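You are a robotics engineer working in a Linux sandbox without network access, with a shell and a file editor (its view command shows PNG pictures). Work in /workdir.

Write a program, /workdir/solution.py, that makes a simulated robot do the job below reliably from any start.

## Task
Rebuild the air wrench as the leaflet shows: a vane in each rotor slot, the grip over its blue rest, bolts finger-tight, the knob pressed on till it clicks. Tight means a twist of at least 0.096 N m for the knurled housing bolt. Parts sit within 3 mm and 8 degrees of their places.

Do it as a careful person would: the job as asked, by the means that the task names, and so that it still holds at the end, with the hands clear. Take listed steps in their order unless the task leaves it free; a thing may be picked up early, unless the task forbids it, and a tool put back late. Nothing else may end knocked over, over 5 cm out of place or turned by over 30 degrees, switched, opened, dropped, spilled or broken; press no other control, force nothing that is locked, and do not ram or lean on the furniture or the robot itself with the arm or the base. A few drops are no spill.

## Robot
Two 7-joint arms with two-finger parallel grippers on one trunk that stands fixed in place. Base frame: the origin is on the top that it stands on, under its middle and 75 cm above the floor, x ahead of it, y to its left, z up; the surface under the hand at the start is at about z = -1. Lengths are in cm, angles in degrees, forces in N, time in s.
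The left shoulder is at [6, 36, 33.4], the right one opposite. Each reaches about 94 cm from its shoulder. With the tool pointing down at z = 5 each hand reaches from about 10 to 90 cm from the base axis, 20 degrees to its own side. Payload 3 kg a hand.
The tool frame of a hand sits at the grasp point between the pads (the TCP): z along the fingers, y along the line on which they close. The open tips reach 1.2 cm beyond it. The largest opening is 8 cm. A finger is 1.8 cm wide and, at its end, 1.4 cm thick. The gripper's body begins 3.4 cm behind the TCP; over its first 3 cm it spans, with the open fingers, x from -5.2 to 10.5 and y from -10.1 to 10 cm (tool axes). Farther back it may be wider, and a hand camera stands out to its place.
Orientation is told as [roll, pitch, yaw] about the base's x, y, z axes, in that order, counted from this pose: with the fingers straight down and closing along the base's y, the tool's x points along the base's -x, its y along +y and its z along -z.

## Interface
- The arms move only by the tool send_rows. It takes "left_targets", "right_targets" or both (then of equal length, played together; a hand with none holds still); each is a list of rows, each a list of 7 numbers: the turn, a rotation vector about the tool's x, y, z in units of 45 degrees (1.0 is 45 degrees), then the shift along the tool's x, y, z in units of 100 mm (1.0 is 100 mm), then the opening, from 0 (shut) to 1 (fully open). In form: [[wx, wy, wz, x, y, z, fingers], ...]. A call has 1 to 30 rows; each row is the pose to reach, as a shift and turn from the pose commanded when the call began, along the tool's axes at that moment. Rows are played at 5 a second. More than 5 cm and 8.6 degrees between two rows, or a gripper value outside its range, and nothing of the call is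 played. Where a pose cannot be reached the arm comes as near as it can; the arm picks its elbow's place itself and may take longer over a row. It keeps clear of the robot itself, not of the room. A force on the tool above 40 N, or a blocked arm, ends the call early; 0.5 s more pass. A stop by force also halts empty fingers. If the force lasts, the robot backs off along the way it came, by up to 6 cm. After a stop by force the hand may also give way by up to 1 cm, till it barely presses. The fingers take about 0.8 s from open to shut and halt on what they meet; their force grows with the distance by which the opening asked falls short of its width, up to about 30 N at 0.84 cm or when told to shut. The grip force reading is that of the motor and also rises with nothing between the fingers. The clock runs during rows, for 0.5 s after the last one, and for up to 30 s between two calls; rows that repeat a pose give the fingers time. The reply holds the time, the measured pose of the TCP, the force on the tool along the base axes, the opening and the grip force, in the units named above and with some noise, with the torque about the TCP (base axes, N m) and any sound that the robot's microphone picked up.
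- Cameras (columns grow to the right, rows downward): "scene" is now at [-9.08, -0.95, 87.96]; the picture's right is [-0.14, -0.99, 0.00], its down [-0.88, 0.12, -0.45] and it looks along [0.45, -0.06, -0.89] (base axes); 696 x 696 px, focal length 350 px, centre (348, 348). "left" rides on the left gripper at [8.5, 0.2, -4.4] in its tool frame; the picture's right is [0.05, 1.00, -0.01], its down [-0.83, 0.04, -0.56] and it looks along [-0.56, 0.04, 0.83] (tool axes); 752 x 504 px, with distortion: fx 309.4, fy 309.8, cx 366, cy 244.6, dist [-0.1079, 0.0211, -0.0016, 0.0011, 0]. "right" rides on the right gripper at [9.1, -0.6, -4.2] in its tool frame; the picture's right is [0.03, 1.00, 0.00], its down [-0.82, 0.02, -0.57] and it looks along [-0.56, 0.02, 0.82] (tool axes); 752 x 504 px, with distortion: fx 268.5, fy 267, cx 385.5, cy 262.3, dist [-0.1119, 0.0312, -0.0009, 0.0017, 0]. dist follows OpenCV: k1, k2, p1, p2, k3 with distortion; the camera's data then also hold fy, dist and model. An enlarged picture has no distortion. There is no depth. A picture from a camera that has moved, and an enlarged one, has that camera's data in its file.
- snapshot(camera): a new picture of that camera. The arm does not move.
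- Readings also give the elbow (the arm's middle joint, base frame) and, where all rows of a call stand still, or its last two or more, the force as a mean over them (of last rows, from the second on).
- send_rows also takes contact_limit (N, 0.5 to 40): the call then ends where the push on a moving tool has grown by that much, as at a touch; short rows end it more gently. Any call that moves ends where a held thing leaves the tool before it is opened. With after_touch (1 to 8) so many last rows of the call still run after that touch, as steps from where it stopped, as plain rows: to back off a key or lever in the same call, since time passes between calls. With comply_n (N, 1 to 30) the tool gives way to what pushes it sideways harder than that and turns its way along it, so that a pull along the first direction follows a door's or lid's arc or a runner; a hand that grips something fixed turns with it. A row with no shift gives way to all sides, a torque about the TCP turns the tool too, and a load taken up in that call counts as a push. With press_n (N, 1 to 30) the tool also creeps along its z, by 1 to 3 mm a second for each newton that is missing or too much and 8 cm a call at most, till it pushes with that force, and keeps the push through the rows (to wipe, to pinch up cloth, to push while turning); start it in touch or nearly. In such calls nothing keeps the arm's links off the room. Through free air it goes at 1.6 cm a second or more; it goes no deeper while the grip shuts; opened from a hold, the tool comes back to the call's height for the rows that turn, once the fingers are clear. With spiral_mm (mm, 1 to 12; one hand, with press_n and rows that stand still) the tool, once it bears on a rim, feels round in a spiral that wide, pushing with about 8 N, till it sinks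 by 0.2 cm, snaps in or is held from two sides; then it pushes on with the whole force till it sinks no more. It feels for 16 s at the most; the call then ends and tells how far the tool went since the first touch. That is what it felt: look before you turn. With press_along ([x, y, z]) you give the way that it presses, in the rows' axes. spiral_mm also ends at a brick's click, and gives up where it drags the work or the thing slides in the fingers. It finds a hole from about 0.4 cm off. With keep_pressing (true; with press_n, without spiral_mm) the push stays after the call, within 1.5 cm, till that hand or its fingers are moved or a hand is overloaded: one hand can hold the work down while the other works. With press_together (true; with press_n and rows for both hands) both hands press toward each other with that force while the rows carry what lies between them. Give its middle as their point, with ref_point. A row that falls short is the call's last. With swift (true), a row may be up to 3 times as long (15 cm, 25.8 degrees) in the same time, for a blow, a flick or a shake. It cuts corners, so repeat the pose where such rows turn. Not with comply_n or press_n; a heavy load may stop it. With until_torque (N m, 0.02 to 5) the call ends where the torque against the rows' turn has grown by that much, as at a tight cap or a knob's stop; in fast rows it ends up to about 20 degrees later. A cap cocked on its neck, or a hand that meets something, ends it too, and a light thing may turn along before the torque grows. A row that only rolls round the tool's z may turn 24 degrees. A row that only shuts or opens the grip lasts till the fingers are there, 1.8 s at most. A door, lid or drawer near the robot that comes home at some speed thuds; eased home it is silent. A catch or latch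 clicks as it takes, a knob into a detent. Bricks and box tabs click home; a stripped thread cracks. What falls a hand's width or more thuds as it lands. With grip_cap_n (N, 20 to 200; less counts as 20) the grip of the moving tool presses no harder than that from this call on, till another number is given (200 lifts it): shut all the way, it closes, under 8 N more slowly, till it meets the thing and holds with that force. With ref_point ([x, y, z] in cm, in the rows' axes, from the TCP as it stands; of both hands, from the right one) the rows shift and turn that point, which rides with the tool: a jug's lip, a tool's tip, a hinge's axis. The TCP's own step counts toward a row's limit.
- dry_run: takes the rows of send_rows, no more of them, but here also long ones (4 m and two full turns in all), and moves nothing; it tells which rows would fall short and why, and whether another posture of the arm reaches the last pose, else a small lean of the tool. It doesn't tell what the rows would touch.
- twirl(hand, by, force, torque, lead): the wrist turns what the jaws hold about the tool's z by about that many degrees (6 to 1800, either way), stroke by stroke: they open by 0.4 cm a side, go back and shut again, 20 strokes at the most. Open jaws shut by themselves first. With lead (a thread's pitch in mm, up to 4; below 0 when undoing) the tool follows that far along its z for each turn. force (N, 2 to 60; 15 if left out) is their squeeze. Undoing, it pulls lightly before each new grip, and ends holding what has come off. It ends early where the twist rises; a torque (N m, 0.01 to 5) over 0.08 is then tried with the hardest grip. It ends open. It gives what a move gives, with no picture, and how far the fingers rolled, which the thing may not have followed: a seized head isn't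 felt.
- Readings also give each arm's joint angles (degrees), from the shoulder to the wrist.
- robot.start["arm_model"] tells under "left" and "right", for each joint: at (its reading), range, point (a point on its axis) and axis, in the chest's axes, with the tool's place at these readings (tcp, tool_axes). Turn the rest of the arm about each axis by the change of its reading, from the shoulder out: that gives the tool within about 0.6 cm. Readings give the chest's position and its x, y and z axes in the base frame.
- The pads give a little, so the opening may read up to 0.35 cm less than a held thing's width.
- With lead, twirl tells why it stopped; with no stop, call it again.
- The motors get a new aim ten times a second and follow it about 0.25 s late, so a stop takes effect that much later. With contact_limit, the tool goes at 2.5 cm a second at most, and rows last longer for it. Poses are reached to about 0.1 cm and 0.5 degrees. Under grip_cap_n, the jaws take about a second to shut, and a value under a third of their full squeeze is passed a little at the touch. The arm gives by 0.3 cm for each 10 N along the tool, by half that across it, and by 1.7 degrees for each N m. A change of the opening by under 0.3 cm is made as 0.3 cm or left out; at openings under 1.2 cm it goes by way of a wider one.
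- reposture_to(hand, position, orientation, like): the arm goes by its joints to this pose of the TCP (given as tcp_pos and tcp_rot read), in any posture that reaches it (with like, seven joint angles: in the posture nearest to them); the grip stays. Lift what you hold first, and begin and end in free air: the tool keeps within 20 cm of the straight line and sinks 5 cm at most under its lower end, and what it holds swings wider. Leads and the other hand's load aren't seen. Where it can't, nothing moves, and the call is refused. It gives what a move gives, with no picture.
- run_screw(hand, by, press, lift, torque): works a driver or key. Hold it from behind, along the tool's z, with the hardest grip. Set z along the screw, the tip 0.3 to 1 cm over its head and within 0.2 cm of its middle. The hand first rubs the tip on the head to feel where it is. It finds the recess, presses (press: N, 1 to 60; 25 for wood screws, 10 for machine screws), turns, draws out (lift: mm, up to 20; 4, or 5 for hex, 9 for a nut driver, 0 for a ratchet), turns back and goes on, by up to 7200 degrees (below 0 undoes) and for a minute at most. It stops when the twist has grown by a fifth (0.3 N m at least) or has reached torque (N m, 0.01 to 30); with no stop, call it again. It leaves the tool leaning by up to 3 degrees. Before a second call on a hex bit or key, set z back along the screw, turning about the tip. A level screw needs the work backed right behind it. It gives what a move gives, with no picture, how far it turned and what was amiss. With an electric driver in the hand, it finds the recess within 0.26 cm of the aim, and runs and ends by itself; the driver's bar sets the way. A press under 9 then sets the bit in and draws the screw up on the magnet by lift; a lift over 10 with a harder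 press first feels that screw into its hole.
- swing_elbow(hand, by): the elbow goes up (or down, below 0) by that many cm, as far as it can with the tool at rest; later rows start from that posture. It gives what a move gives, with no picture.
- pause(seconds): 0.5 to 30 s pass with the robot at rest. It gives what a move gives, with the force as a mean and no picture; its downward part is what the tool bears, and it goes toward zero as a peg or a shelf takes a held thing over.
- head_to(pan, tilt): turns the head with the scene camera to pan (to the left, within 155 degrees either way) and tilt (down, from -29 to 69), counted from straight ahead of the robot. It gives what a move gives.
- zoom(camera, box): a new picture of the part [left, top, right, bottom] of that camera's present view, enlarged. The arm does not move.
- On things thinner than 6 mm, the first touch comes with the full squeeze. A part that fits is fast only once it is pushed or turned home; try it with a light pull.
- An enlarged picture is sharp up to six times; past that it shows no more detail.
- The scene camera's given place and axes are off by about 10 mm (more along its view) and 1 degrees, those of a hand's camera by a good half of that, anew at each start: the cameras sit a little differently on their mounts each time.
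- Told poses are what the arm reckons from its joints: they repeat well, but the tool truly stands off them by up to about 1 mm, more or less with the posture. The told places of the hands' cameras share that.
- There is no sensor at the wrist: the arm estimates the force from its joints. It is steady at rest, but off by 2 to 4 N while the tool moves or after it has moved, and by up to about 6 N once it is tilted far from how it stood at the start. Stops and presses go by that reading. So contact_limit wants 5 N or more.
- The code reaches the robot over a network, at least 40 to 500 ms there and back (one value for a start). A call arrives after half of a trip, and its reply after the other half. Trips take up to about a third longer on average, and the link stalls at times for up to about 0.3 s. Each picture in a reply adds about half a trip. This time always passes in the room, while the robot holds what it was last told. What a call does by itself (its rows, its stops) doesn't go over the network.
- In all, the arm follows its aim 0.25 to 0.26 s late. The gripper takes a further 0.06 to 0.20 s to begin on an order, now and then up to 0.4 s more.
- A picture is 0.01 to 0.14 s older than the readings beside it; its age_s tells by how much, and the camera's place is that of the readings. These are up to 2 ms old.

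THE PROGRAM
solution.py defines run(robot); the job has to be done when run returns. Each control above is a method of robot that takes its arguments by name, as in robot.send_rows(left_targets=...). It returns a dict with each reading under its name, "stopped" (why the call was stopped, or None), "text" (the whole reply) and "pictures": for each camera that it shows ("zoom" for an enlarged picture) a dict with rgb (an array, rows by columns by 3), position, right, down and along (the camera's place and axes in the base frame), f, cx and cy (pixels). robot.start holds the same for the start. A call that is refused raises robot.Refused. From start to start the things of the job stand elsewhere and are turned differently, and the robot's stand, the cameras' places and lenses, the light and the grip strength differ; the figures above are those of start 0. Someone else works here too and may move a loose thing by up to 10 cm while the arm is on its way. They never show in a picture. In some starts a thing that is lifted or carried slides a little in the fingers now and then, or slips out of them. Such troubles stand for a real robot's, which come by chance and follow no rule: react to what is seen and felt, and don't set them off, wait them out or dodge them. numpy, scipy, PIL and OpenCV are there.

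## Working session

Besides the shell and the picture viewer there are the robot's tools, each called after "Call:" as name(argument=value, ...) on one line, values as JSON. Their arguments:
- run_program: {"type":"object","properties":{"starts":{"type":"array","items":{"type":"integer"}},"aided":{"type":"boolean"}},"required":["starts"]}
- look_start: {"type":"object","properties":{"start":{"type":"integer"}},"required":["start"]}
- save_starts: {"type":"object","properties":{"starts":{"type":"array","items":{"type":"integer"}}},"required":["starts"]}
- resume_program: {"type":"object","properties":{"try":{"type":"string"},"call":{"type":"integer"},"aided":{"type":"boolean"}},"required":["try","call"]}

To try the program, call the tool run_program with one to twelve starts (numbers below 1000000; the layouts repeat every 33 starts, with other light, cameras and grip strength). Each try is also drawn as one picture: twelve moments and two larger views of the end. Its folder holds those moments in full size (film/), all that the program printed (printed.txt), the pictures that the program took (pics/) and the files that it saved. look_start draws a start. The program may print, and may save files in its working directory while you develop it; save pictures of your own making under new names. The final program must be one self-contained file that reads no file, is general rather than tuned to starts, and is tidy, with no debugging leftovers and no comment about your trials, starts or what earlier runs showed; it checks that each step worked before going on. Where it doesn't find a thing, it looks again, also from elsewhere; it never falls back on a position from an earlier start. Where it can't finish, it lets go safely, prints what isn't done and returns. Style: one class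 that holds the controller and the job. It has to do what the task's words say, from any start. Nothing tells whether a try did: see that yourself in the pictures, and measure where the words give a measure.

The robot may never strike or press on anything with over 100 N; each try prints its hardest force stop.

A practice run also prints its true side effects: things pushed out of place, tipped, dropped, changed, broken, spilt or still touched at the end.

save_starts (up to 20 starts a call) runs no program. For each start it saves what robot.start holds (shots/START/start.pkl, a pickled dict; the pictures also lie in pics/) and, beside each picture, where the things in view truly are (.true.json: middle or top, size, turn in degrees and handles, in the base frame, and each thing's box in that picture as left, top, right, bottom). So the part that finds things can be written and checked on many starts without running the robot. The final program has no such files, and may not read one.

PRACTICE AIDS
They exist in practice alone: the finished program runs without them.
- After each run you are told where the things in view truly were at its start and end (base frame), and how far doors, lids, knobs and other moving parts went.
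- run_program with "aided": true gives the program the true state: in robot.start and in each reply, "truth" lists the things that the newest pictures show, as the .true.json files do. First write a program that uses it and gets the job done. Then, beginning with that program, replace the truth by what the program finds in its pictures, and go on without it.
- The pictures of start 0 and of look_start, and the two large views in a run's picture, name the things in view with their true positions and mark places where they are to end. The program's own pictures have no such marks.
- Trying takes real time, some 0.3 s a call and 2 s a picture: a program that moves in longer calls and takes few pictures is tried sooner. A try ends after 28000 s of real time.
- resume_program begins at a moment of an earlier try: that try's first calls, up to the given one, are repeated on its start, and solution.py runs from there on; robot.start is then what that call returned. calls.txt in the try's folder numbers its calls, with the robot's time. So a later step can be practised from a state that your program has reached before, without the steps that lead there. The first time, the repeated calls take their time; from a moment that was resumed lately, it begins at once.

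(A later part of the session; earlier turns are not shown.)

```bash
cd /workdir; sed -n 250,480p src/e_job.py
```

```text
        points = np.vstack([apply(p.pose, p.kind.shape.edges[::5, :3]) for p in (*marks, part)])
        views = [self.photo(h, points) for h in (hand, self.other(hand))]
        H = views[0].told.pose @ inv(hand.bracket)
        play = [loose(p, (0.02, 0.02, 0) if p.kind is not PIN else 0, (0.3, 0.3, 1) if p.kind in (*THIN, ROTOR) else (0, 0, 0.3))
                for p in marks[1:]]
        fit(views, marks, [*(loose(view.told, 0.08, 0.05) for view in views), *play], 0.25, hiders)
        return views, hiders, H

    def measure_load(self, hand, afresh=False):
        """Finds how the part lies in the hand, and tells whether it has stayed as it was."""
        self.check_grip(hand)
        load, part = hand.load, hand.load.part
        part.pose, part.buried = self.measured(hand) @ load.pose, -np.inf
        views, hiders, H = self.look_at_work(hand, part)
        part.pose, pinch = H @ load.pose, H @ pose(*apply(load.pose, load.grip.at))
        starts = [pinch @ pose(x, 0, z, pitch=turn) @ inv(pinch) @ part.pose for x, z, turn in SLIDES]
        roll, yaw = ((1, 0) if load.grip.width < 0.3 else (2, 2)) if afresh else (0.1, 0.1)
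        free = loose(part, (0.3, 0.1 if afresh else 0.01, 0.3), (roll, 4, yaw), pinch)
        fit(views, [part], [loose(part, 0.012, 0.1, pinch)], 0.1, hiders)
        unmoved = part.pose
        fit(views, [part], [loose(part, 0.04, 0.4, pinch)], 0.1, hiders)
        support = part.support
        best_fit(views, part, starts, free, hiders)
        corners = part.kind.shape.edges[:, :3] * (part.kind.period > 0, part.kind.period > 0, 1)
        slid = part.support > support + 0.12 and norm(apply(unmoved, corners) - apply(part.pose, corners), axis=1).max() > 0.25
        if not slid and not afresh:
            part.pose, part.support = unmoved, support
        load.pose = inv(H) @ part.pose
        return not slid

    def show(self, hand, H):
        """Brings a part over the wrench and measures it. A thin one is turned so that the cameras see it from two sides."""
        pivot = pose(*(H @ hand.load.pose)[:3, 3])
        poses = [pivot @ pose(yaw=a) @ inv(pivot) @ H for a in ((0, 25, -25, 50, -50) if hand.load.part.kind in THIN else (0,))]
        poses.sort(key=lambda T: strain(hand, T) + 8 * (T[:2, 0] @ polar(1, 110 * hand.side)) ** 4 + norm(T - H) / 2)
        if not any(self.travel(hand, T) for T in poses):
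            raise LookupError(f'the arm did not get to the wrench with the {hand.load.part.kind.name}')
        self.watch(self.other(hand))
        self.measure_load(hand, afresh=True)

    def insert(self, way):
        """Lines the part up over its guide, lowers it by touch and lets it go."""
        hand, kind = way.hand, way.hand.load.part.kind
        lift, force = way.lift + 0.3 * (kind is VANE), 25 if kind is PIN else 10 if kind in (HOUSING, KNOB) else 6
        wiggles = () if kind in (PIN, VANE) else WIGGLES

        def hand_at(stage, height=0.0):
            return raised(self.way_in(kind)[stage], height) @ way.spin @ inv(hand.load.pose)

        def level(goal):
            return raised(hand.aim, goal[2, 3] - hand.aim[2, 3])

        def line_up(offset):
            for allowed in (0.04, 0.06, 0.09):
                tip = apply(self.way_in(kind)[0], (*PIN_AT, 0) if kind in (FRONT, CYLINDER) else (0, 0, 0))
                self.steady(hand, offset @ hand_at(0, 0.4), tip)
                if not self.measure_load(hand):
                    return False
                if miss(self.measured(hand), offset @ hand_at(0, 0.4), tip) < allowed:
                    break
            return True

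        def lower():
            end = hand_at(-1, lift)
            entered = max(hand_at(0, -0.4), end, key=lambda H: H[2, 3])
            short = self.push(hand, level(entered), 10 if kind is PIN else 6 if kind is BEARING else 4, 0.15, wiggles * (kind is BEARING))
            if short > 0.25 or entered is end or not self.measure_load(hand):
                return
            end = hand_at(-1, lift)
            for goal in [hand_at(stage) for stage in range(1, len(self.way_in(kind)) - 1)] + [end]:
                if end[2, 3] <= goal[2, 3] and self.push(hand, goal, force, 0.3, wiggles) > 0.2:
                    return

        for offset in [np.eye(4)] * 2 + [pose(*polar(0.07, a)) for a in (0, 180, 90, 270)]:
            self.show(hand, hand_at(0, 3.2))
            if norm(turn_of(inv(hand.aim) @ hand_at(0))) > 5:
                self.move(hand, hand_at(0, 3.2))
            if line_up(offset):
                lower()
            self.check_grip(hand)
            if self.measured(hand)[2, 3] < hand_at(-1, max(kind.drop, lift + (0.18 if kind is BEARING else 0.3)))[2, 3]:
                return self.let_go(hand)
            self.balked = kind is not PIN
            self.move(hand, level(hand_at(0, 1)), pace=0.5)
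        raise LookupError(f'the {kind.name} does not go in')

    def on_the_wrench(self, part):
        x, y, z = middle(part) - self.nose.pose[:3, 3]
        return np.hypot(x, y) < 4 and z > -1

    def let_go(self, hand):
        part, opening = hand.load.part, hand.load.grip.opening
        part.pose = self.measured(hand) @ hand.load.pose
        if self.on_the_wrench(part):
            self.at_seat = part
        self.move(hand, hand.aim, gap=opening)
        hand.load = None
        reached = self.reading[hand.name + '_finger_gap']
        if reached < opening - 0.3:
            self.move(hand, hand.aim, gap=reached)
        self.move(hand, raised(hand.aim, 2), pace=1)
        self.move(hand, raised(hand.aim, 4), gap=opening + 2 * (part is self.at_seat))

    def press(self, hand, part, seat, force):
        """Presses a part toward its seat with the tips of the shut fingers, where it stands highest."""
        points = apply(part.pose, ring(part.kind.rim, part.kind.height)[::2 if part.kind.rim else 99])
        top = seat[2, 3] + part.kind.height
        poses = np.array([pose(x, y, z + 1.2, yaw_of(hand.aim) + a) for x, y, z in points for a in range(0, 360, 30)])
        costs = self.awkwardness(raised(poses, top + 1.2 - poses[:, 2, 3]), self.relief([part]), 0.2, 0)[0][int(hand is self.hands[1])]
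        costs += norm((poses - hand.aim)[:, :3, 0], axis=1) - 20 * poses[:, 2, 3]
        H = poses[costs.argmin()]
        if np.isfinite(costs.min()) and self.travel(hand, raised(H, 4), gap=0):
            self.move(hand, raised(H, 0.5), pace=2)
            self.push(hand, raised(H, top + 1.2 - H[2, 3]), force, 0.25, WIGGLES * (part.kind not in (*THIN, KNOB)), beyond=0.4)
            self.move(hand, raised(H, 5), pace=2)
            self.move(hand, hand.aim, gap=5)

    def measure_seated(self, hand, part, seat):
        """Looks at a part that was let go, and tells whether it sits in its seat."""
        kind, released = part.kind, part.pose
        part.pose = seat
        views, hiders, _ = self.look_at_work(hand, part)
        if kind is VANE:
            return self.measure_vane(views, hiders, part)
        starts = [raised(seat, height) for height in np.arange(0, max(released[2, 3] - seat[2, 3], 0) + 0.6, 0.4)]
        if kind in THIN:
            best_fit(views, part, starts, loose(part, (0, 0, 0.2), 0.7), hiders)
        else:
            best_fit(views, part, [seat, released, *starts[1:]], loose(part, 0.2, 3), hiders)
        if part.support < 0.2 or colour_share(views[:1], kind, part.pose) < 0.05:
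            self.lose(part, 'is not at its seat')
        x, y, z = middle(part) - middle(make_part(kind, seat))
        seated = np.hypot(x, y) < 0.45 and z < 0.16 and lean_of(part.pose) < (6 if kind in (KNOB, PIN) else 3)
        if seated and kind not in (*THIN, ROTOR):
            part.pose = pose(*middle(part)[:2], seat[2, 3], yaw_of(part.pose))
        return seated

    def measure_vane(self, views, hiders, vane):
        """A vane in its seat shows only by its colour, in the slot's mouth and neither above nor beside it."""
        seat = vane.pose
        mouth, above, beside = ([coloured(view, apply(seat, lattice(np.arange(-4, 5) / 10, y, z)), 'orange') for view in views]
                                for y, z in ((np.arange(-3, 4) / 15, 4.3), ((-0.1, 0.1), 5.1), ((-0.55, 0.55), 4.4)))
        if min(above) > 0.45:
            best_fit(views, vane, [raised(seat, height) for height in np.arange(0.8, 4, 0.4)], loose(vane, 0.1, 3), hiders)
            if vane.support > 0.3 and colour_share(views, VANE, vane.pose) > 0.7:
                return False
        vane.pose = seat
        if max(mouth) < 0.2 or min(beside) > 0.45:
            self.lose(vane, 'is not in its slot')
        return True

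    def pinch(self, T, opening, gap=0):
        """Closes the fingers of the handier hand about a pose at the wrench, and lifts them off again. Returns that hand."""
        pinches = [(hand, T @ pose(yaw=yaw)) for hand in self.hands for yaw in (0, 180)]
        hand, H = min(pinches, key=lambda pinch: strain(*pinch) + (pinch[0].post is not None))
        self.watch(self.other(hand))
        if self.travel(hand, raised(H, 5), gap=opening) and self.move(hand, H, pace=0.5, contact_limit=TOUCH):
            self.steady(hand, H, H[:3, 3])
            self.move(hand, hand.aim, gap=gap)
        self.move(hand, hand.aim, gap=opening)
        self.move(hand, raised(hand.aim, 7), pace=1)
        return hand

    def right_pin(self):
        """Pinches the pin upright if it may have been pushed over. With the rotor in, one finger has to pass the shaft."""
        nose, pin = self.nose.pose, self.placed[ORDER.index(PIN)]
        if pin.support > 0.3 and lean_of(pin.pose) < 2.5 and not self.balked:
            return
        middle_x, gap = (0, 2 * PIN_AT[0] + 0.3) if self.placed[-1].kind is ROTOR else (PIN_AT[0], 0)
        self.pinch(nose @ pose(2.9, 0, 6.2), 5)
        hand = self.pinch(nose @ pose(middle_x, 0, 6.2, 90), 8, gap)
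        pin.pose = nose @ pose(*PIN_AT, -1.1)
        views, hiders, _ = self.look_at_work(hand, pin)
        fit(views, [pin], [loose(pin, 0, 1)], 0.3, hiders)

    def square_up(self):
        """Pinches the cylinder and the rear plate into line, so that the housing can pass over them."""
        cylinder, rear = (next(p for p in self.placed if p.kind is kind) for kind in (CYLINDER, REAR))
        for _ in range(3):
            if norm((apply(cylinder.pose, (0, 0, 4.4)) - rear.pose[:3, 3])[:2]) < 0.06:
                return
            hand = self.pinch(raised(self.nose.pose, 5.1), 7.2)
            views, hiders, _ = self.look_at_work(hand, rear)
            fit(views, [cylinder], [loose(cylinder, (0.3, 0.3, 0), 0)], 0.4, hiders)

    def roomy_spots(self, part):
        """Places on the bench with room for a hand all round, the best first."""
        taken = self.relief([part], [make_part(HOUSING, self.nose.pose)])[0] > self.bench + 0.2
        room = cv2.distanceTransform((~taken).astype(np.uint8), cv2.DIST_L2, 5) * MAP_CELL
        spots = lattice(np.arange(24, 59, 2.0), np.arange(-46, 47, 2.0), self.bench)
        reach = np.array([norm((spots - hand.shoulder)[:, :2], axis=1) for hand in self.hands])
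        costs = abs(reach - np.clip(reach, 38, 58)) / 3 + norm(spots - middle(part), axis=1) / 15
        costs += np.maximum(13 - room[map_cells(spots)], 0) + 99 * (room[map_cells(spots)] < (11 if part.kind is HOUSING else 6))
        costs += 99 * (norm(spots - middle(part), axis=1) < 8 * (not has_fallen(part)))
        best = []
        for _ in range(3):
            best.append(spots[costs.min(0).argmin()])
            costs[costs.min(1).argmin()] += 4
            costs += 50 * (norm(spots - best[-1], axis=1) < 12)
        return best

    def ease(self, part, relief):
        """The cost of the easiest way to bring a part over the wrench."""
        return min([99] + [way.cost for way in self.options(part, raised(self.nose.pose, 9), relief)[:1]])

    def can_be_taken(self, part, without):
        relief = narrowly(self.relief([part, *without]))
        return any(np.isfinite(self.awkwardness(part.pose @ G, relief, 0.3, g.opening, g.width)[0]).any() for g, G in holds(part, finely=True))

    def set_aside(self, part):
        """Moves a part to a spot from where it is easy to take. Tells whether there was a way."""
        kind, relief = part.kind, self.relief([part], [make_part(HOUSING, self.nose.pose)])
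        rests = [] if kind in THIN or (kind is ROTOR and has_fallen(part)) else kind.rests[:1]
        if kind in THIN or has_fallen(part):
            rests += kind.brinks or [T for T in kind.rests if 45 < lean_of(T) < 135][:1 + (kind is HOUSING)]
        for rest in rests * self.can_be_taken(part, []):
            centre = apply(rest, kind.shape.skin.mean(0)) * (1, 1, 0)
            for spot in self.roomy_spots(part):
                goals = [pose(*spot, a) @ pose(*-centre) @ rest for a in range(0, 360, 45)]
                if kind is HOUSING or lean_of(rest) > 45:
                    goals.sort(key=lambda T: self.ease(make_part(kind, T), relief))
                else:
                    del goals[1:]
                for goal in goals[:4]:
                    way = self.pick_up(part, [goal])
                    if way:
                        self.set_down(way.hand, goal @ way.spin @ inv(way.hand.load.pose))
                        self.tried_ways = []
                        return True
        return False
```

```bash
cd /workdir; cat src/b_parts.py
```

```text
# ---------------------------------------------------------------- the parts

def chamfered(radius, low, high, chamfer, at=(0, 0)):
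    ends = radius - chamfer
    return lathe((ends, low), (radius, low + abs(chamfer)), (radius, high - abs(chamfer)), (ends, high), at=at)


def drum(radius, low, high, at=(0, 0)):
    return lathe((radius, low), (radius, high), at=at)


def ring(radius, z):
    return circle(radius, z)[::2, :3]


def lying(radius, length):
    return pose(-length / 2, 0, radius, pitch=90)


def kind(name, shape, colours, period=0, rests=(), brinks=(), roughness=0.0, reversible=False):
    """period: the turn after which the part looks the same again, 0 if it is round.

    rests: how it may lie when it is not upright. brinks: poses on edge from which it falls upright.
    """
    return Record(name=name, shape=shape, colours=colours, period=period, rests=[np.eye(4), *rests], brinks=brinks,
                  roughness=roughness, reversible=reversible, height=shape.skin[:, 2].max())


def wooden(name, x, y, z, *foot):
    """A bar on the bench. Its ends are drawn more densely, since they alone fix it lengthwise."""
    ends = [line((end, -y, z + 0.01), (end, y, z + 0.01), spacing=y / 25) for end in (-x, x)]
    shape = solid([box(-x, x, -y, y, 0, z), *foot], paint=ends)
    return kind(name, shape, dict(wood=shape.edges[:, :3] * (0.98, 0.9, 1)), period=180)


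PIN_AT = (2.42, 0)
BOLTS_AT = [polar(3.555, a) for a in (0, 120, 240)]
LOBES = [polar(4.25 if abs(a) < 5 else 3.41, a + third)
         for third in (0, 120, 240) for a in (-4.4, 4.4, 22.2, 41, 60, 79, 97.8)]
SLOTTED = [apply(pose(yaw=a), (x, y, 0))[:2] for a in range(0, 360, 60)
           for x, y in [(1.984, -0.25), (0.862, -0.25), (0.862, 0.25), (1.984, 0.25), polar(2, 22), polar(2, 38)]]
BLADE = [(0.4, 0), (0.5, 0.1), (0.5, 4.2), (0.4, 4.3), (-0.4, 4.3), (-0.5, 4.2), (-0.5, 0.1), (-0.4, 0)]
GRIP_CORE = lattice(np.arange(-12.5, -7), (-1, 0, 1), 3.8)
NOSE_HEIGHT = 6.07

NOSE = kind('nose', solid(
    [prism(LOBES, -1.1, 0)],
    [drum(2.85, -0.3, 0), drum(1.42, -1.1, -0.3), drum(0.7, -4, -1.1), drum(0.207, -1.1, -0.3, PIN_AT),
     *(drum(0.29, -1.1, 0, at) for at in BOLTS_AT)],
    rough=[drum(3.1, -2.4, -1.1), box(-13.6, 6.1, -5.1, 5.1, -6.07, -5.28), box(-2.3, 2.3, -4.3, 4.3, -5.3, -2.2),
           box(-11.8, -9.2, -1.6, 1.6, -5.3, 2), *(drum(0.6, -5.3, -4.8, (x, y)) for x in (-12.5, 5) for y in (-4, 4))]),
    dict(steel=ring(2.2, -0.3), blue=[(x, y, -5.3) for x in (-9.5, -8, -6.5) for y in (-3.5, 0, 3.5)]), period=360)
NOSE.rests = [pose(z=NOSE_HEIGHT)]
RACK = wooden('rack', 10.5, 1, 2.32, box(-11.26, 11.26, -1.75, 1.75, 0, 0.6))
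BLOCK = wooden('block', 11.3, 2.5, 3)

PIN = kind('pin', solid([chamfered(0.2, 0, 6.6, 0.1)]), {}, rests=[lying(0.2, 6.6)], reversible=True)
BEARING = kind('bearing', solid([chamfered(1.4, 0, 0.8, 0.083)], [chamfered(0.6, 0, 0.8, -0.083)],
                                paint=[circle(0.87, 0.81), circle(1.136, 0.81)]),
               dict(red=ring(1, 0.8), not_red=ring(0.3, 0.8)), reversible=True)
FRONT = kind('front plate', solid([drum(2.8, 0, 0.8)], [drum(0.636, 0, 0.8), drum(0.22, 0, 0.8, PIN_AT)]),
             dict(yellow=ring(1.8, 0.8)), period=360, reversible=True)
ROTOR = kind('rotor', solid([prism(SLOTTED, 2.15, 6.45, spacing=0.25), chamfered(0.585, 0, 8.05, 0.18)]),
             dict(steel=ring(1.5, 6.45)), period=60, rests=[lying(2, 8.05) @ pose(yaw=a) for a in (0, 30)])
CYLINDER = kind('cylinder', solid([drum(2.8, 0, 4.4)], [drum(2.27, 0, 4.4, (-0.22, 0)), drum(0.224, 0, 4.4, PIN_AT)]),
                dict(dark=ring(1.5, 4.4)), period=360, rests=[lying(2.8, 4.4)], reversible=True)
VANE = kind('vane', solid([prism(BLADE, -0.125, 0.125, pose(roll=90), spacing=0.16)]),
            dict(orange=[(x, 0, z) for x in (-0.25, 0, 0.25) for z in (3.6, 4, 4.25)]), period=180,
            rests=[pose(0, 2.15, 0.125, roll=90)], reversible=True)
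REAR = kind('rear plate', solid(
    [drum(2.8, 0, 0.8), drum(1.85, 0.8, 1.6)],
    [lathe((1.42, 0.8), (1.42, 1.5), (1.52, 1.6)), drum(0.636, 0, 0.8), drum(0.221, 0, 0.8, PIN_AT)]),
    dict(steel=ring(2.3, 0.8)), period=360, rests=[pose(z=1.6, roll=180)], brinks=[pose(z=2.73, pitch=77)])
HOUSING = kind('housing', solid(
    [prism(LOBES, 0, 6.6)], [drum(2.83, 0, 6.6), *(drum(0.275, 0, 6.6, at) for at in BOLTS_AT)],
    rough=[box(-6.3, -3.3, -1.5, 1.5, 1, 5.8), box(-14, -6.3, -1.6, 1.6, 1.9, 5.4), box(-16.6, -14, -0.7, 0.7, 2.9, 4.3)]),
    dict(teal=[*ring(3.1, 6.6)[::5], *lattice((-4.4, -5, -5.6), (-0.8, 0, 0.8), 5)], dark=GRIP_CORE, black=GRIP_CORE), period=360)
HOUSING.rests = [pose(z=0.3, pitch=-5), *(pose(z=4.05, pitch=-10, roll=roll) for roll in (90, -90))]
COVER = kind('cover', solid(
    [prism(LOBES, 0, 0.6), lathe((1.3, 0.6), (1.3, 1.5), (1.2, 1.6)), lathe((0.4, 1.6), (0.4, 2.45), (0.285, 2.6))],
    [drum(0.289, 0, 0.6, at) for at in BOLTS_AT]), dict(dim=ring(2.6, 0.6)), period=120, brinks=[pose(z=3.2, pitch=-70)])
BOLT = kind('bolt', solid([chamfered(0.24, 0, 8.1, 0.1), lathe((0.67, 8), (0.67, 9.69), (0.56, 9.8))]), {},
            rests=[pose(-4.9, 0, 0.24, pitch=87)], roughness=0.15)
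KNOB = kind('knob', solid([lathe((1.173, 0), (1.173, 1.43), (1.03, 1.6))], [drum(0.42, 0, 1)]),
            dict(red=[*ring(0.7, 1.6), *ring(0.2, 1.6)]), rests=[lying(1.2, 1.6), pose(z=1.6, roll=180)], roughness=0.2)
THIN = PIN, BOLT, VANE
KEYED = FRONT, REAR, CYLINDER, ROTOR


# ---------------------------------------------------------------- the hands and their grips
# A hand's frame has z up the wrist, the fingers closing along y and the camera on the side of -x.

TOOL_AXES = np.array([-1, 1, -1])
FINGER = kind('finger', solid(rough=[prism([(0, -1.2), (1.45, -1.2), (1.6, 0.6), (2.7, 2.6), (2.7, 3.4), (0, 3.4)],
                                           -0.92, 0.92, pose(yaw=90, roll=90))]), {})
PALM = kind('palm', solid(rough=[box(-1.9, 1.9, -10.2, 10.2, 3.4, 10.7)]), {})


def thinned(points, grain):
    """One point for each cell of that size: the lowest."""
    points = points[np.argsort(points[:, 2])]
    return points[np.unique((points / grain).round(), axis=0, return_index=True)[1]]


FINGER_POINTS = np.array([(x, y, z) for x in np.linspace(-0.9, 0.9, 7) for z in np.arange(-1.2, 3.4, 0.4)
                          for y in np.linspace(0, np.interp(z, (-1.2, 0.6, 2.6), (1.45, 1.6, 2.7)), 6)])
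PALM_POINTS = np.vstack([
    lattice(np.linspace(-1.85, 1.85, 7), np.linspace(-10.2, 10.2, 35), 3.5),
    [(side * (1.85 + (z - 3.5) * (0.23 - 0.011 * abs(y))), y, z) for side in (-1, 1) for y in np.linspace(-10.2, 10.2, 27) for z in range(4, 11)],
    lattice(np.linspace(3, 5.25, 4), np.linspace(-1.7, 1.7, 7), (4.4, 5.6, 6.8, 8.1)),
    apply(pose(-9.35, 0, 6.55, pitch=-34), lattice(*[np.linspace(-1.4, 1.4, 5)] * 3)), line((-8.3, 0, 6.8), (-3, 0, 8.8))[:, :3],
    lattice(np.linspace(-3.8, 3.8, 7), range(-9, -3), 11),
    *(circle(min(z / 2.4, 5.8), z)[::4, :3] for z in range(11, 34, 3))])
ARM_POINTS = np.vstack([*(apply(pose(y=y, roll=90), ring(5.3, 0)[::5]) for y in range(-5, 14, 3)),
                        *(apply(pose(x, 1, pitch=90), ring(6.5, 0)[::5]) for x in range(8, 27, 4))])
SLIDES = sorted(lattice((0, -0.6, 0.6), (0, -0.6, 0.6, -1.2, 1.2, -1.8), np.arange(-45, 46, 9)),
                key=lambda slide: norm(slide / (0.7, 0.9, 14)))


def finger_points(*gaps):
    one = np.vstack([FINGER_POINTS + (0, gap / 2, 0) for gap in gaps])
    return np.vstack([one, one * (1, -1, 1)])


def grip(at, width, bite, yaws=None, cost=0.0, skew=0):
    """A pinch about a point of the part, or a height on its axis. That point lies `bite` above the fingertips."""
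    return Record(at=at if np.ndim(at) else (0, 0, at), width=width, bite=bite, yaws=yaws, cost=cost, skew=skew,
                  opening=np.clip(width + 0.9 + abs(skew) / 21, 1.4, 8))


def askew(heights, width, bite, yaws=None):
    """Pinches of a thin lying part, also aslant: it swings into line as the fingers close, if they stand upright."""
    return [grip(at, width, bite, yaws, number / 4 + abs(skew) / 20, skew)
            for number, at in enumerate(heights) for skew in (0, -16, 16, -33, 33, -50, 50)]


def handling(kind, drop, rim, *grips, fallen):
    """drop: from how high over its seat the part may be let go. rim: how far off its axis it may be pressed."""
    kind.drop, kind.rim, kind.grips, kind.fallen_grips = drop, rim, grips, fallen


ENDS, FACES, EDGES = 'ends', (0, 180), (90, 270)
handling(PIN, 0.3, 0, grip(4.6, 0.4, 1.0), grip(5.95, 0.4, 0.75, cost=1),
         fallen=[*askew((5.6, 4.5, 3.3), 0.4, 0.2), grip(3.3, 6.6, 0.2, ENDS, 3)])
handling(BEARING, 0.62, 0, grip(0.66, 2.8, 0.13), fallen=[grip(0.4, 2.8, 0.3), grip(0.4, 0.8, 0.3, ENDS)])
handling(FRONT, 0.7, 1.4, grip(0.55, 5.6, 0.25), fallen=[grip(0.4, 5.6, 0.5), grip(0.4, 0.8, -1, ENDS)])
handling(ROTOR, 0.3, 0, grip(5.6, 4, 0.8), grip(7.5, 1.17, 0.7, cost=0.5),
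         fallen=[grip(5.6, 4, 1.1), grip(4.3, 4, 1.1, cost=0.5), grip(7.4, 1.17, 0.9, cost=0.5), grip(1, 1.17, 0.8, cost=1),
                 grip(4.3, 4, 0.5, cost=2)])
handling(CYLINDER, 0.3, 2.6, grip(3.6, 5.6, 0.8), fallen=[grip(3.2, 5.6, 1), grip(2.2, 4.4, 0, ENDS)])
handling(VANE, 3.1, 0.4, *(grip((x, 0, 3.85), 0.25, 0.45, FACES) for x in (-0.4, 0.4)),
         fallen=[grip(3.9, 1, 0.125, EDGES), *askew((3.2, 2.15), 1, 0.125, (*EDGES, 84, 96, 264, 276)),
                 grip(2.15, 4.3, 0.125, ENDS, 1), grip(3.8, 0.25, 0.45, FACES), grip(2.15, 0.25, 0.3, FACES)])
handling(REAR, 0.3, 1.6, grip(1.27, 3.7, 0.33), grip(0.52, 5.6, 0.28, cost=0.3), fallen=[grip(0.4, 5.6, 0.7), grip(1.2, 3.7, 0.4)])
handling(HOUSING, 1.3, 3.2, grip((-4.9, 0, 4.4), 3, 0.9, (180,)), grip((-4.9, 0, 4.4), 3, 0.9, (0,), cost=5),
         grip((-3.05, 0, 6.3), 0.72, 0.33, EDGES, cost=3), grip((-3.05, 0, 6.43), 0.72, 0.33, EDGES, cost=7),
         fallen=[grip((-4.9, 0, 3.4), 3, 0.9, FACES), grip((-5.3, 0, 3.4), 4.8, 0.8, ENDS), grip((-3.05, 0, 0.3), 0.72, 0.5, EDGES, 3)])
handling(COVER, 0.1, 0, grip(1.25, 2.6, 0.38), grip(2.2, 0.8, 0.35, cost=1.5),
         fallen=[grip(1.3, 2.6, 0.4), grip(2.2, 0.8, 0.5, cost=1),
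                 *(grip((*polar(0.42, a), 0.3), 7.6, 0.5, (a + 90, a + 270), 3) for a in (0, 120, 240))])
handling(BOLT, 0.5, 0, grip(9, 1.38, 0.7),
         fallen=[grip(8.9, 1.38, 0.6), *askew((6.5, 4, 1.5), 0.48, 0.25)])
handling(KNOB, 0.7, 0, grip(1, 2.35, 0.6), fallen=[grip(0.8, 2.35, 0.7), grip(0.8, 1.6, 0.6, ENDS, 1)])


def has_fallen(part):
    return lean_of(part.pose) > 20


def either_way_up(part):
    """The poses that a part may be said to have: both ends of some parts are alike."""
    poses = [part.pose, part.pose @ pose(z=part.kind.height, roll=180)]
    return [T for T in poses if lean_of(T) < 110] if part.kind.reversible else poses[:1]


def holds(part, finely=False):
    """Ways in which a hand fits on the part from above: for each grip, poses of the hand in the part's frame."""
    up = part.pose[2, :3]
    all_tilts = range(-60, 61, 5) if finely or has_fallen(part) else (0, 10, -10, 20, -20, 30, -30, 45, -45, 55, -55)
    for g, fallen in [(g, False) for g in part.kind.grips] + [(g, True) for g in part.kind.fallen_grips if has_fallen(part)]:
        tilts = (0,) if g.skew else all_tilts
        shifts = [pose(*shift) for shift in lattice((0, -0.3, 0.3), 0, (0, 0.3)[:1 + (g.bite > 0.55)])][:None if finely else 1]
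        if g.yaws is ENDS:
            turned = [pose(*g.at, roll=roll) for roll in (-90, 90)]
        else:
            level = has_fallen(part) * np.degrees(np.arctan2(up[1], up[0]))
            turned = [pose(*g.at, yaw) for yaw in g.yaws or level + np.arange(0, 360, 5 if finely else 10)]
        if fallen:
            turned = [T @ pose(pitch=np.degrees(np.arctan2(up @ T[:3, 0], up @ T[:3, 2]))) @ pose(yaw=g.skew) for T in turned]
            tilted = [pose(z=-g.bite, pitch=tilt) @ shift @ pose(-np.clip(tilt / 20, -0.9, 0.9), 0, 1.2)
                      for tilt in tilts for shift in ([np.eye(4)] if tilt else [pose(x) for x in (0, -0.6, 0.6)])]
        else:
            tilted = [pose(pitch=tilt) @ shift @ pose(-0.4 * np.sign(tilt) * (g.bite < 0.42), 0, 1.2 - g.bite)
                      for tilt in tilts for shift in shifts]
            tilted += [pose(pitch=tilt) @ pose(-0.9, 0, 1.2) for tilt in (50, 55, 58, 61) if finely]
        poses = (np.array(turned)[:, None] @ tilted).reshape(-1, 4, 4)
        bulk = np.vstack([finger_points(g.opening if g.skew else g.width + 0.3), PALM_POINTS[::3] - (0, 0, 0.3)])
        yield g, np.reshape([T for T in poses[upright(part.pose @ poses)] if not part.kind.shape.has(apply(T, bulk)).any()], (-1, 4, 4))


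def upright(poses):
    return (lean_of(poses) < 62) & (abs(poses[:, 2, 1]) < 0.5)


def squared(held, g):
    """How a part comes to lie in the hand as the flat pads close on it."""
    if g.yaws is ENDS:
        across = held[:3, 2]
    else:
        across = held[:3, :3] @ pose(yaw=g.yaws[0])[:3, 1] if g.yaws else unit((0, 1, 0) - held[1, 2] * held[:3, 2])
    pinch = apply(held, g.at)
    return twist(pinch * (1, 0, 1), np.degrees(np.cross(across, (0, np.sign(across[1]), 0)))) @ pose(*-pinch) @ held


def sag(part, g):
    """How far a lying part may swing down when it is lifted by one end."""
    reach = norm(part.kind.shape.skin - g.at, axis=1)
    return has_fallen(part) * (norm(part.kind.shape.skin.mean(0) - g.at) > 1) * min(reach.max() - 1, 8)


def standoff(grasp):
    return raised(grasp @ pose(z=4), 2)


def wrist_of(hand, H):
    """Where the flange and the wrist are from the shoulder, and how steeply the forearm rises toward the elbow."""
    up = H[..., :3, 2]
    flange = H[..., :3, 3] + 21 * up - hand.shoulder
    wrist = flange - 8.8 * unit(flange - (flange * up).sum(-1, keepdims=True) * up)
    span = norm(wrist, axis=-1)
    return flange, wrist, np.degrees(np.arccos(np.minimum((span ** 2 + 476) / (78.6 * span), 1)) - np.arcsin(wrist[..., 2] / span))


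def wrist_state(hand, H):
    """How far the wrist is from the shoulder, how far it is bent back, and the yaw that the last joint has in mid-range."""
    flange, wrist, slope = wrist_of(hand, H)
    bend = slope - np.degrees(np.arcsin(0.999 * (H[..., :3, 2] * unit(flange * (1, 1, 0))).sum(-1))) - 78
    return norm(wrist, axis=-1), bend, np.degrees(np.arctan2(flange[..., 1], flange[..., 0])) - 45 * hand.side


def strain(hand, H):
    """How awkward poses are for an arm; infinite where they are out of its reach."""
    span, bend, easy_yaw = wrist_state(hand, H)
    swing = abs(wrap(yaw_of(H) - easy_yaw))
    cost = (swing / 135) ** 4 + (span - np.clip(span, 28, 64)) ** 2 / 25 + (lean_of(H) / 28) ** 2 + np.clip(bend - 10, 0, 45) ** 2 / 300
    room = norm((H[..., :3, 3] + 24 * H[..., :3, 2] - hand.shoulder * (1, -1, 1))[..., :2], axis=-1)
    cost += np.maximum(27 - room, 0) / 3
    return np.where((span > 22.3) & (span < 70.5) & (swing < 156) & (room > 14), cost, np.inf)


# ---------------------------------------------------------------- heights over the bench

MAP_CORNER, MAP_CELL, MAP_SIZE = np.array([-20, -90]), 0.15, (720, 1200)
MARGINS = 0, 0.4, 0.9, 1.6
WALL = 99


def map_cells(points):
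    cells = np.clip((points[..., :2] - MAP_CORNER) / MAP_CELL, 0, np.array(MAP_SIZE) - 1).astype(int)
    return cells[..., 0], cells[..., 1]


def stamp(heights, points):
    np.maximum.at(heights, map_cells(points), points[:, 2])


def shortfall(heights, poses, points):
    """By how much each pose has to rise before all its points are above the map."""
    P = apply(poses, points)
    return (heights[map_cells(P)] - P[..., 2]).max(-1)


def arm_shortfall(heights, hand, poses, swell=1.3):
    """The same for the wrist and the forearm, swollen since the elbow may swing. The robot keeps them clear of itself."""
    flange, wrist, slope = wrist_of(hand, poses)
    run, rise = polar(1, slope[..., None])
    back, left = rise * (0, 0, 1) - run * unit(wrist * (1, 1, 0)), np.cross(poses[..., :3, 2], unit(flange - wrist))
    P = apply(np.stack([back, left, np.cross(back, left), hand.shoulder + wrist], -1), swell * ARM_POINTS)
    return (heights[map_cells(P)] * (P[..., 0] > 16) - P[..., 2]).max(-1)


def hidden(heights, eye, points):
    """The share of the points that the things on the map hide from the eye."""
    rays = points + unit(eye - points) * np.arange(1, 16, 0.4)[:, None, None]
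    return (heights[map_cells(rays)] > rays[..., 2]).any(0).mean()


def narrowly(relief):
    """The same maps with smaller margins, for when there is no other way."""
    return relief[:1] + relief[:3]


def hand_shortfalls(relief, poses, *gaps):
    """The shortfalls of a whole hand: with no margin to the sides, a small one and a wide one."""
    return np.array([np.maximum(shortfall(relief[k], poses, finger_points(*gaps)),
                                shortfall(relief[k + 1], poses, PALM_POINTS) + 0.2 + 0.3 * k) for k in range(len(relief) - 1)])
```

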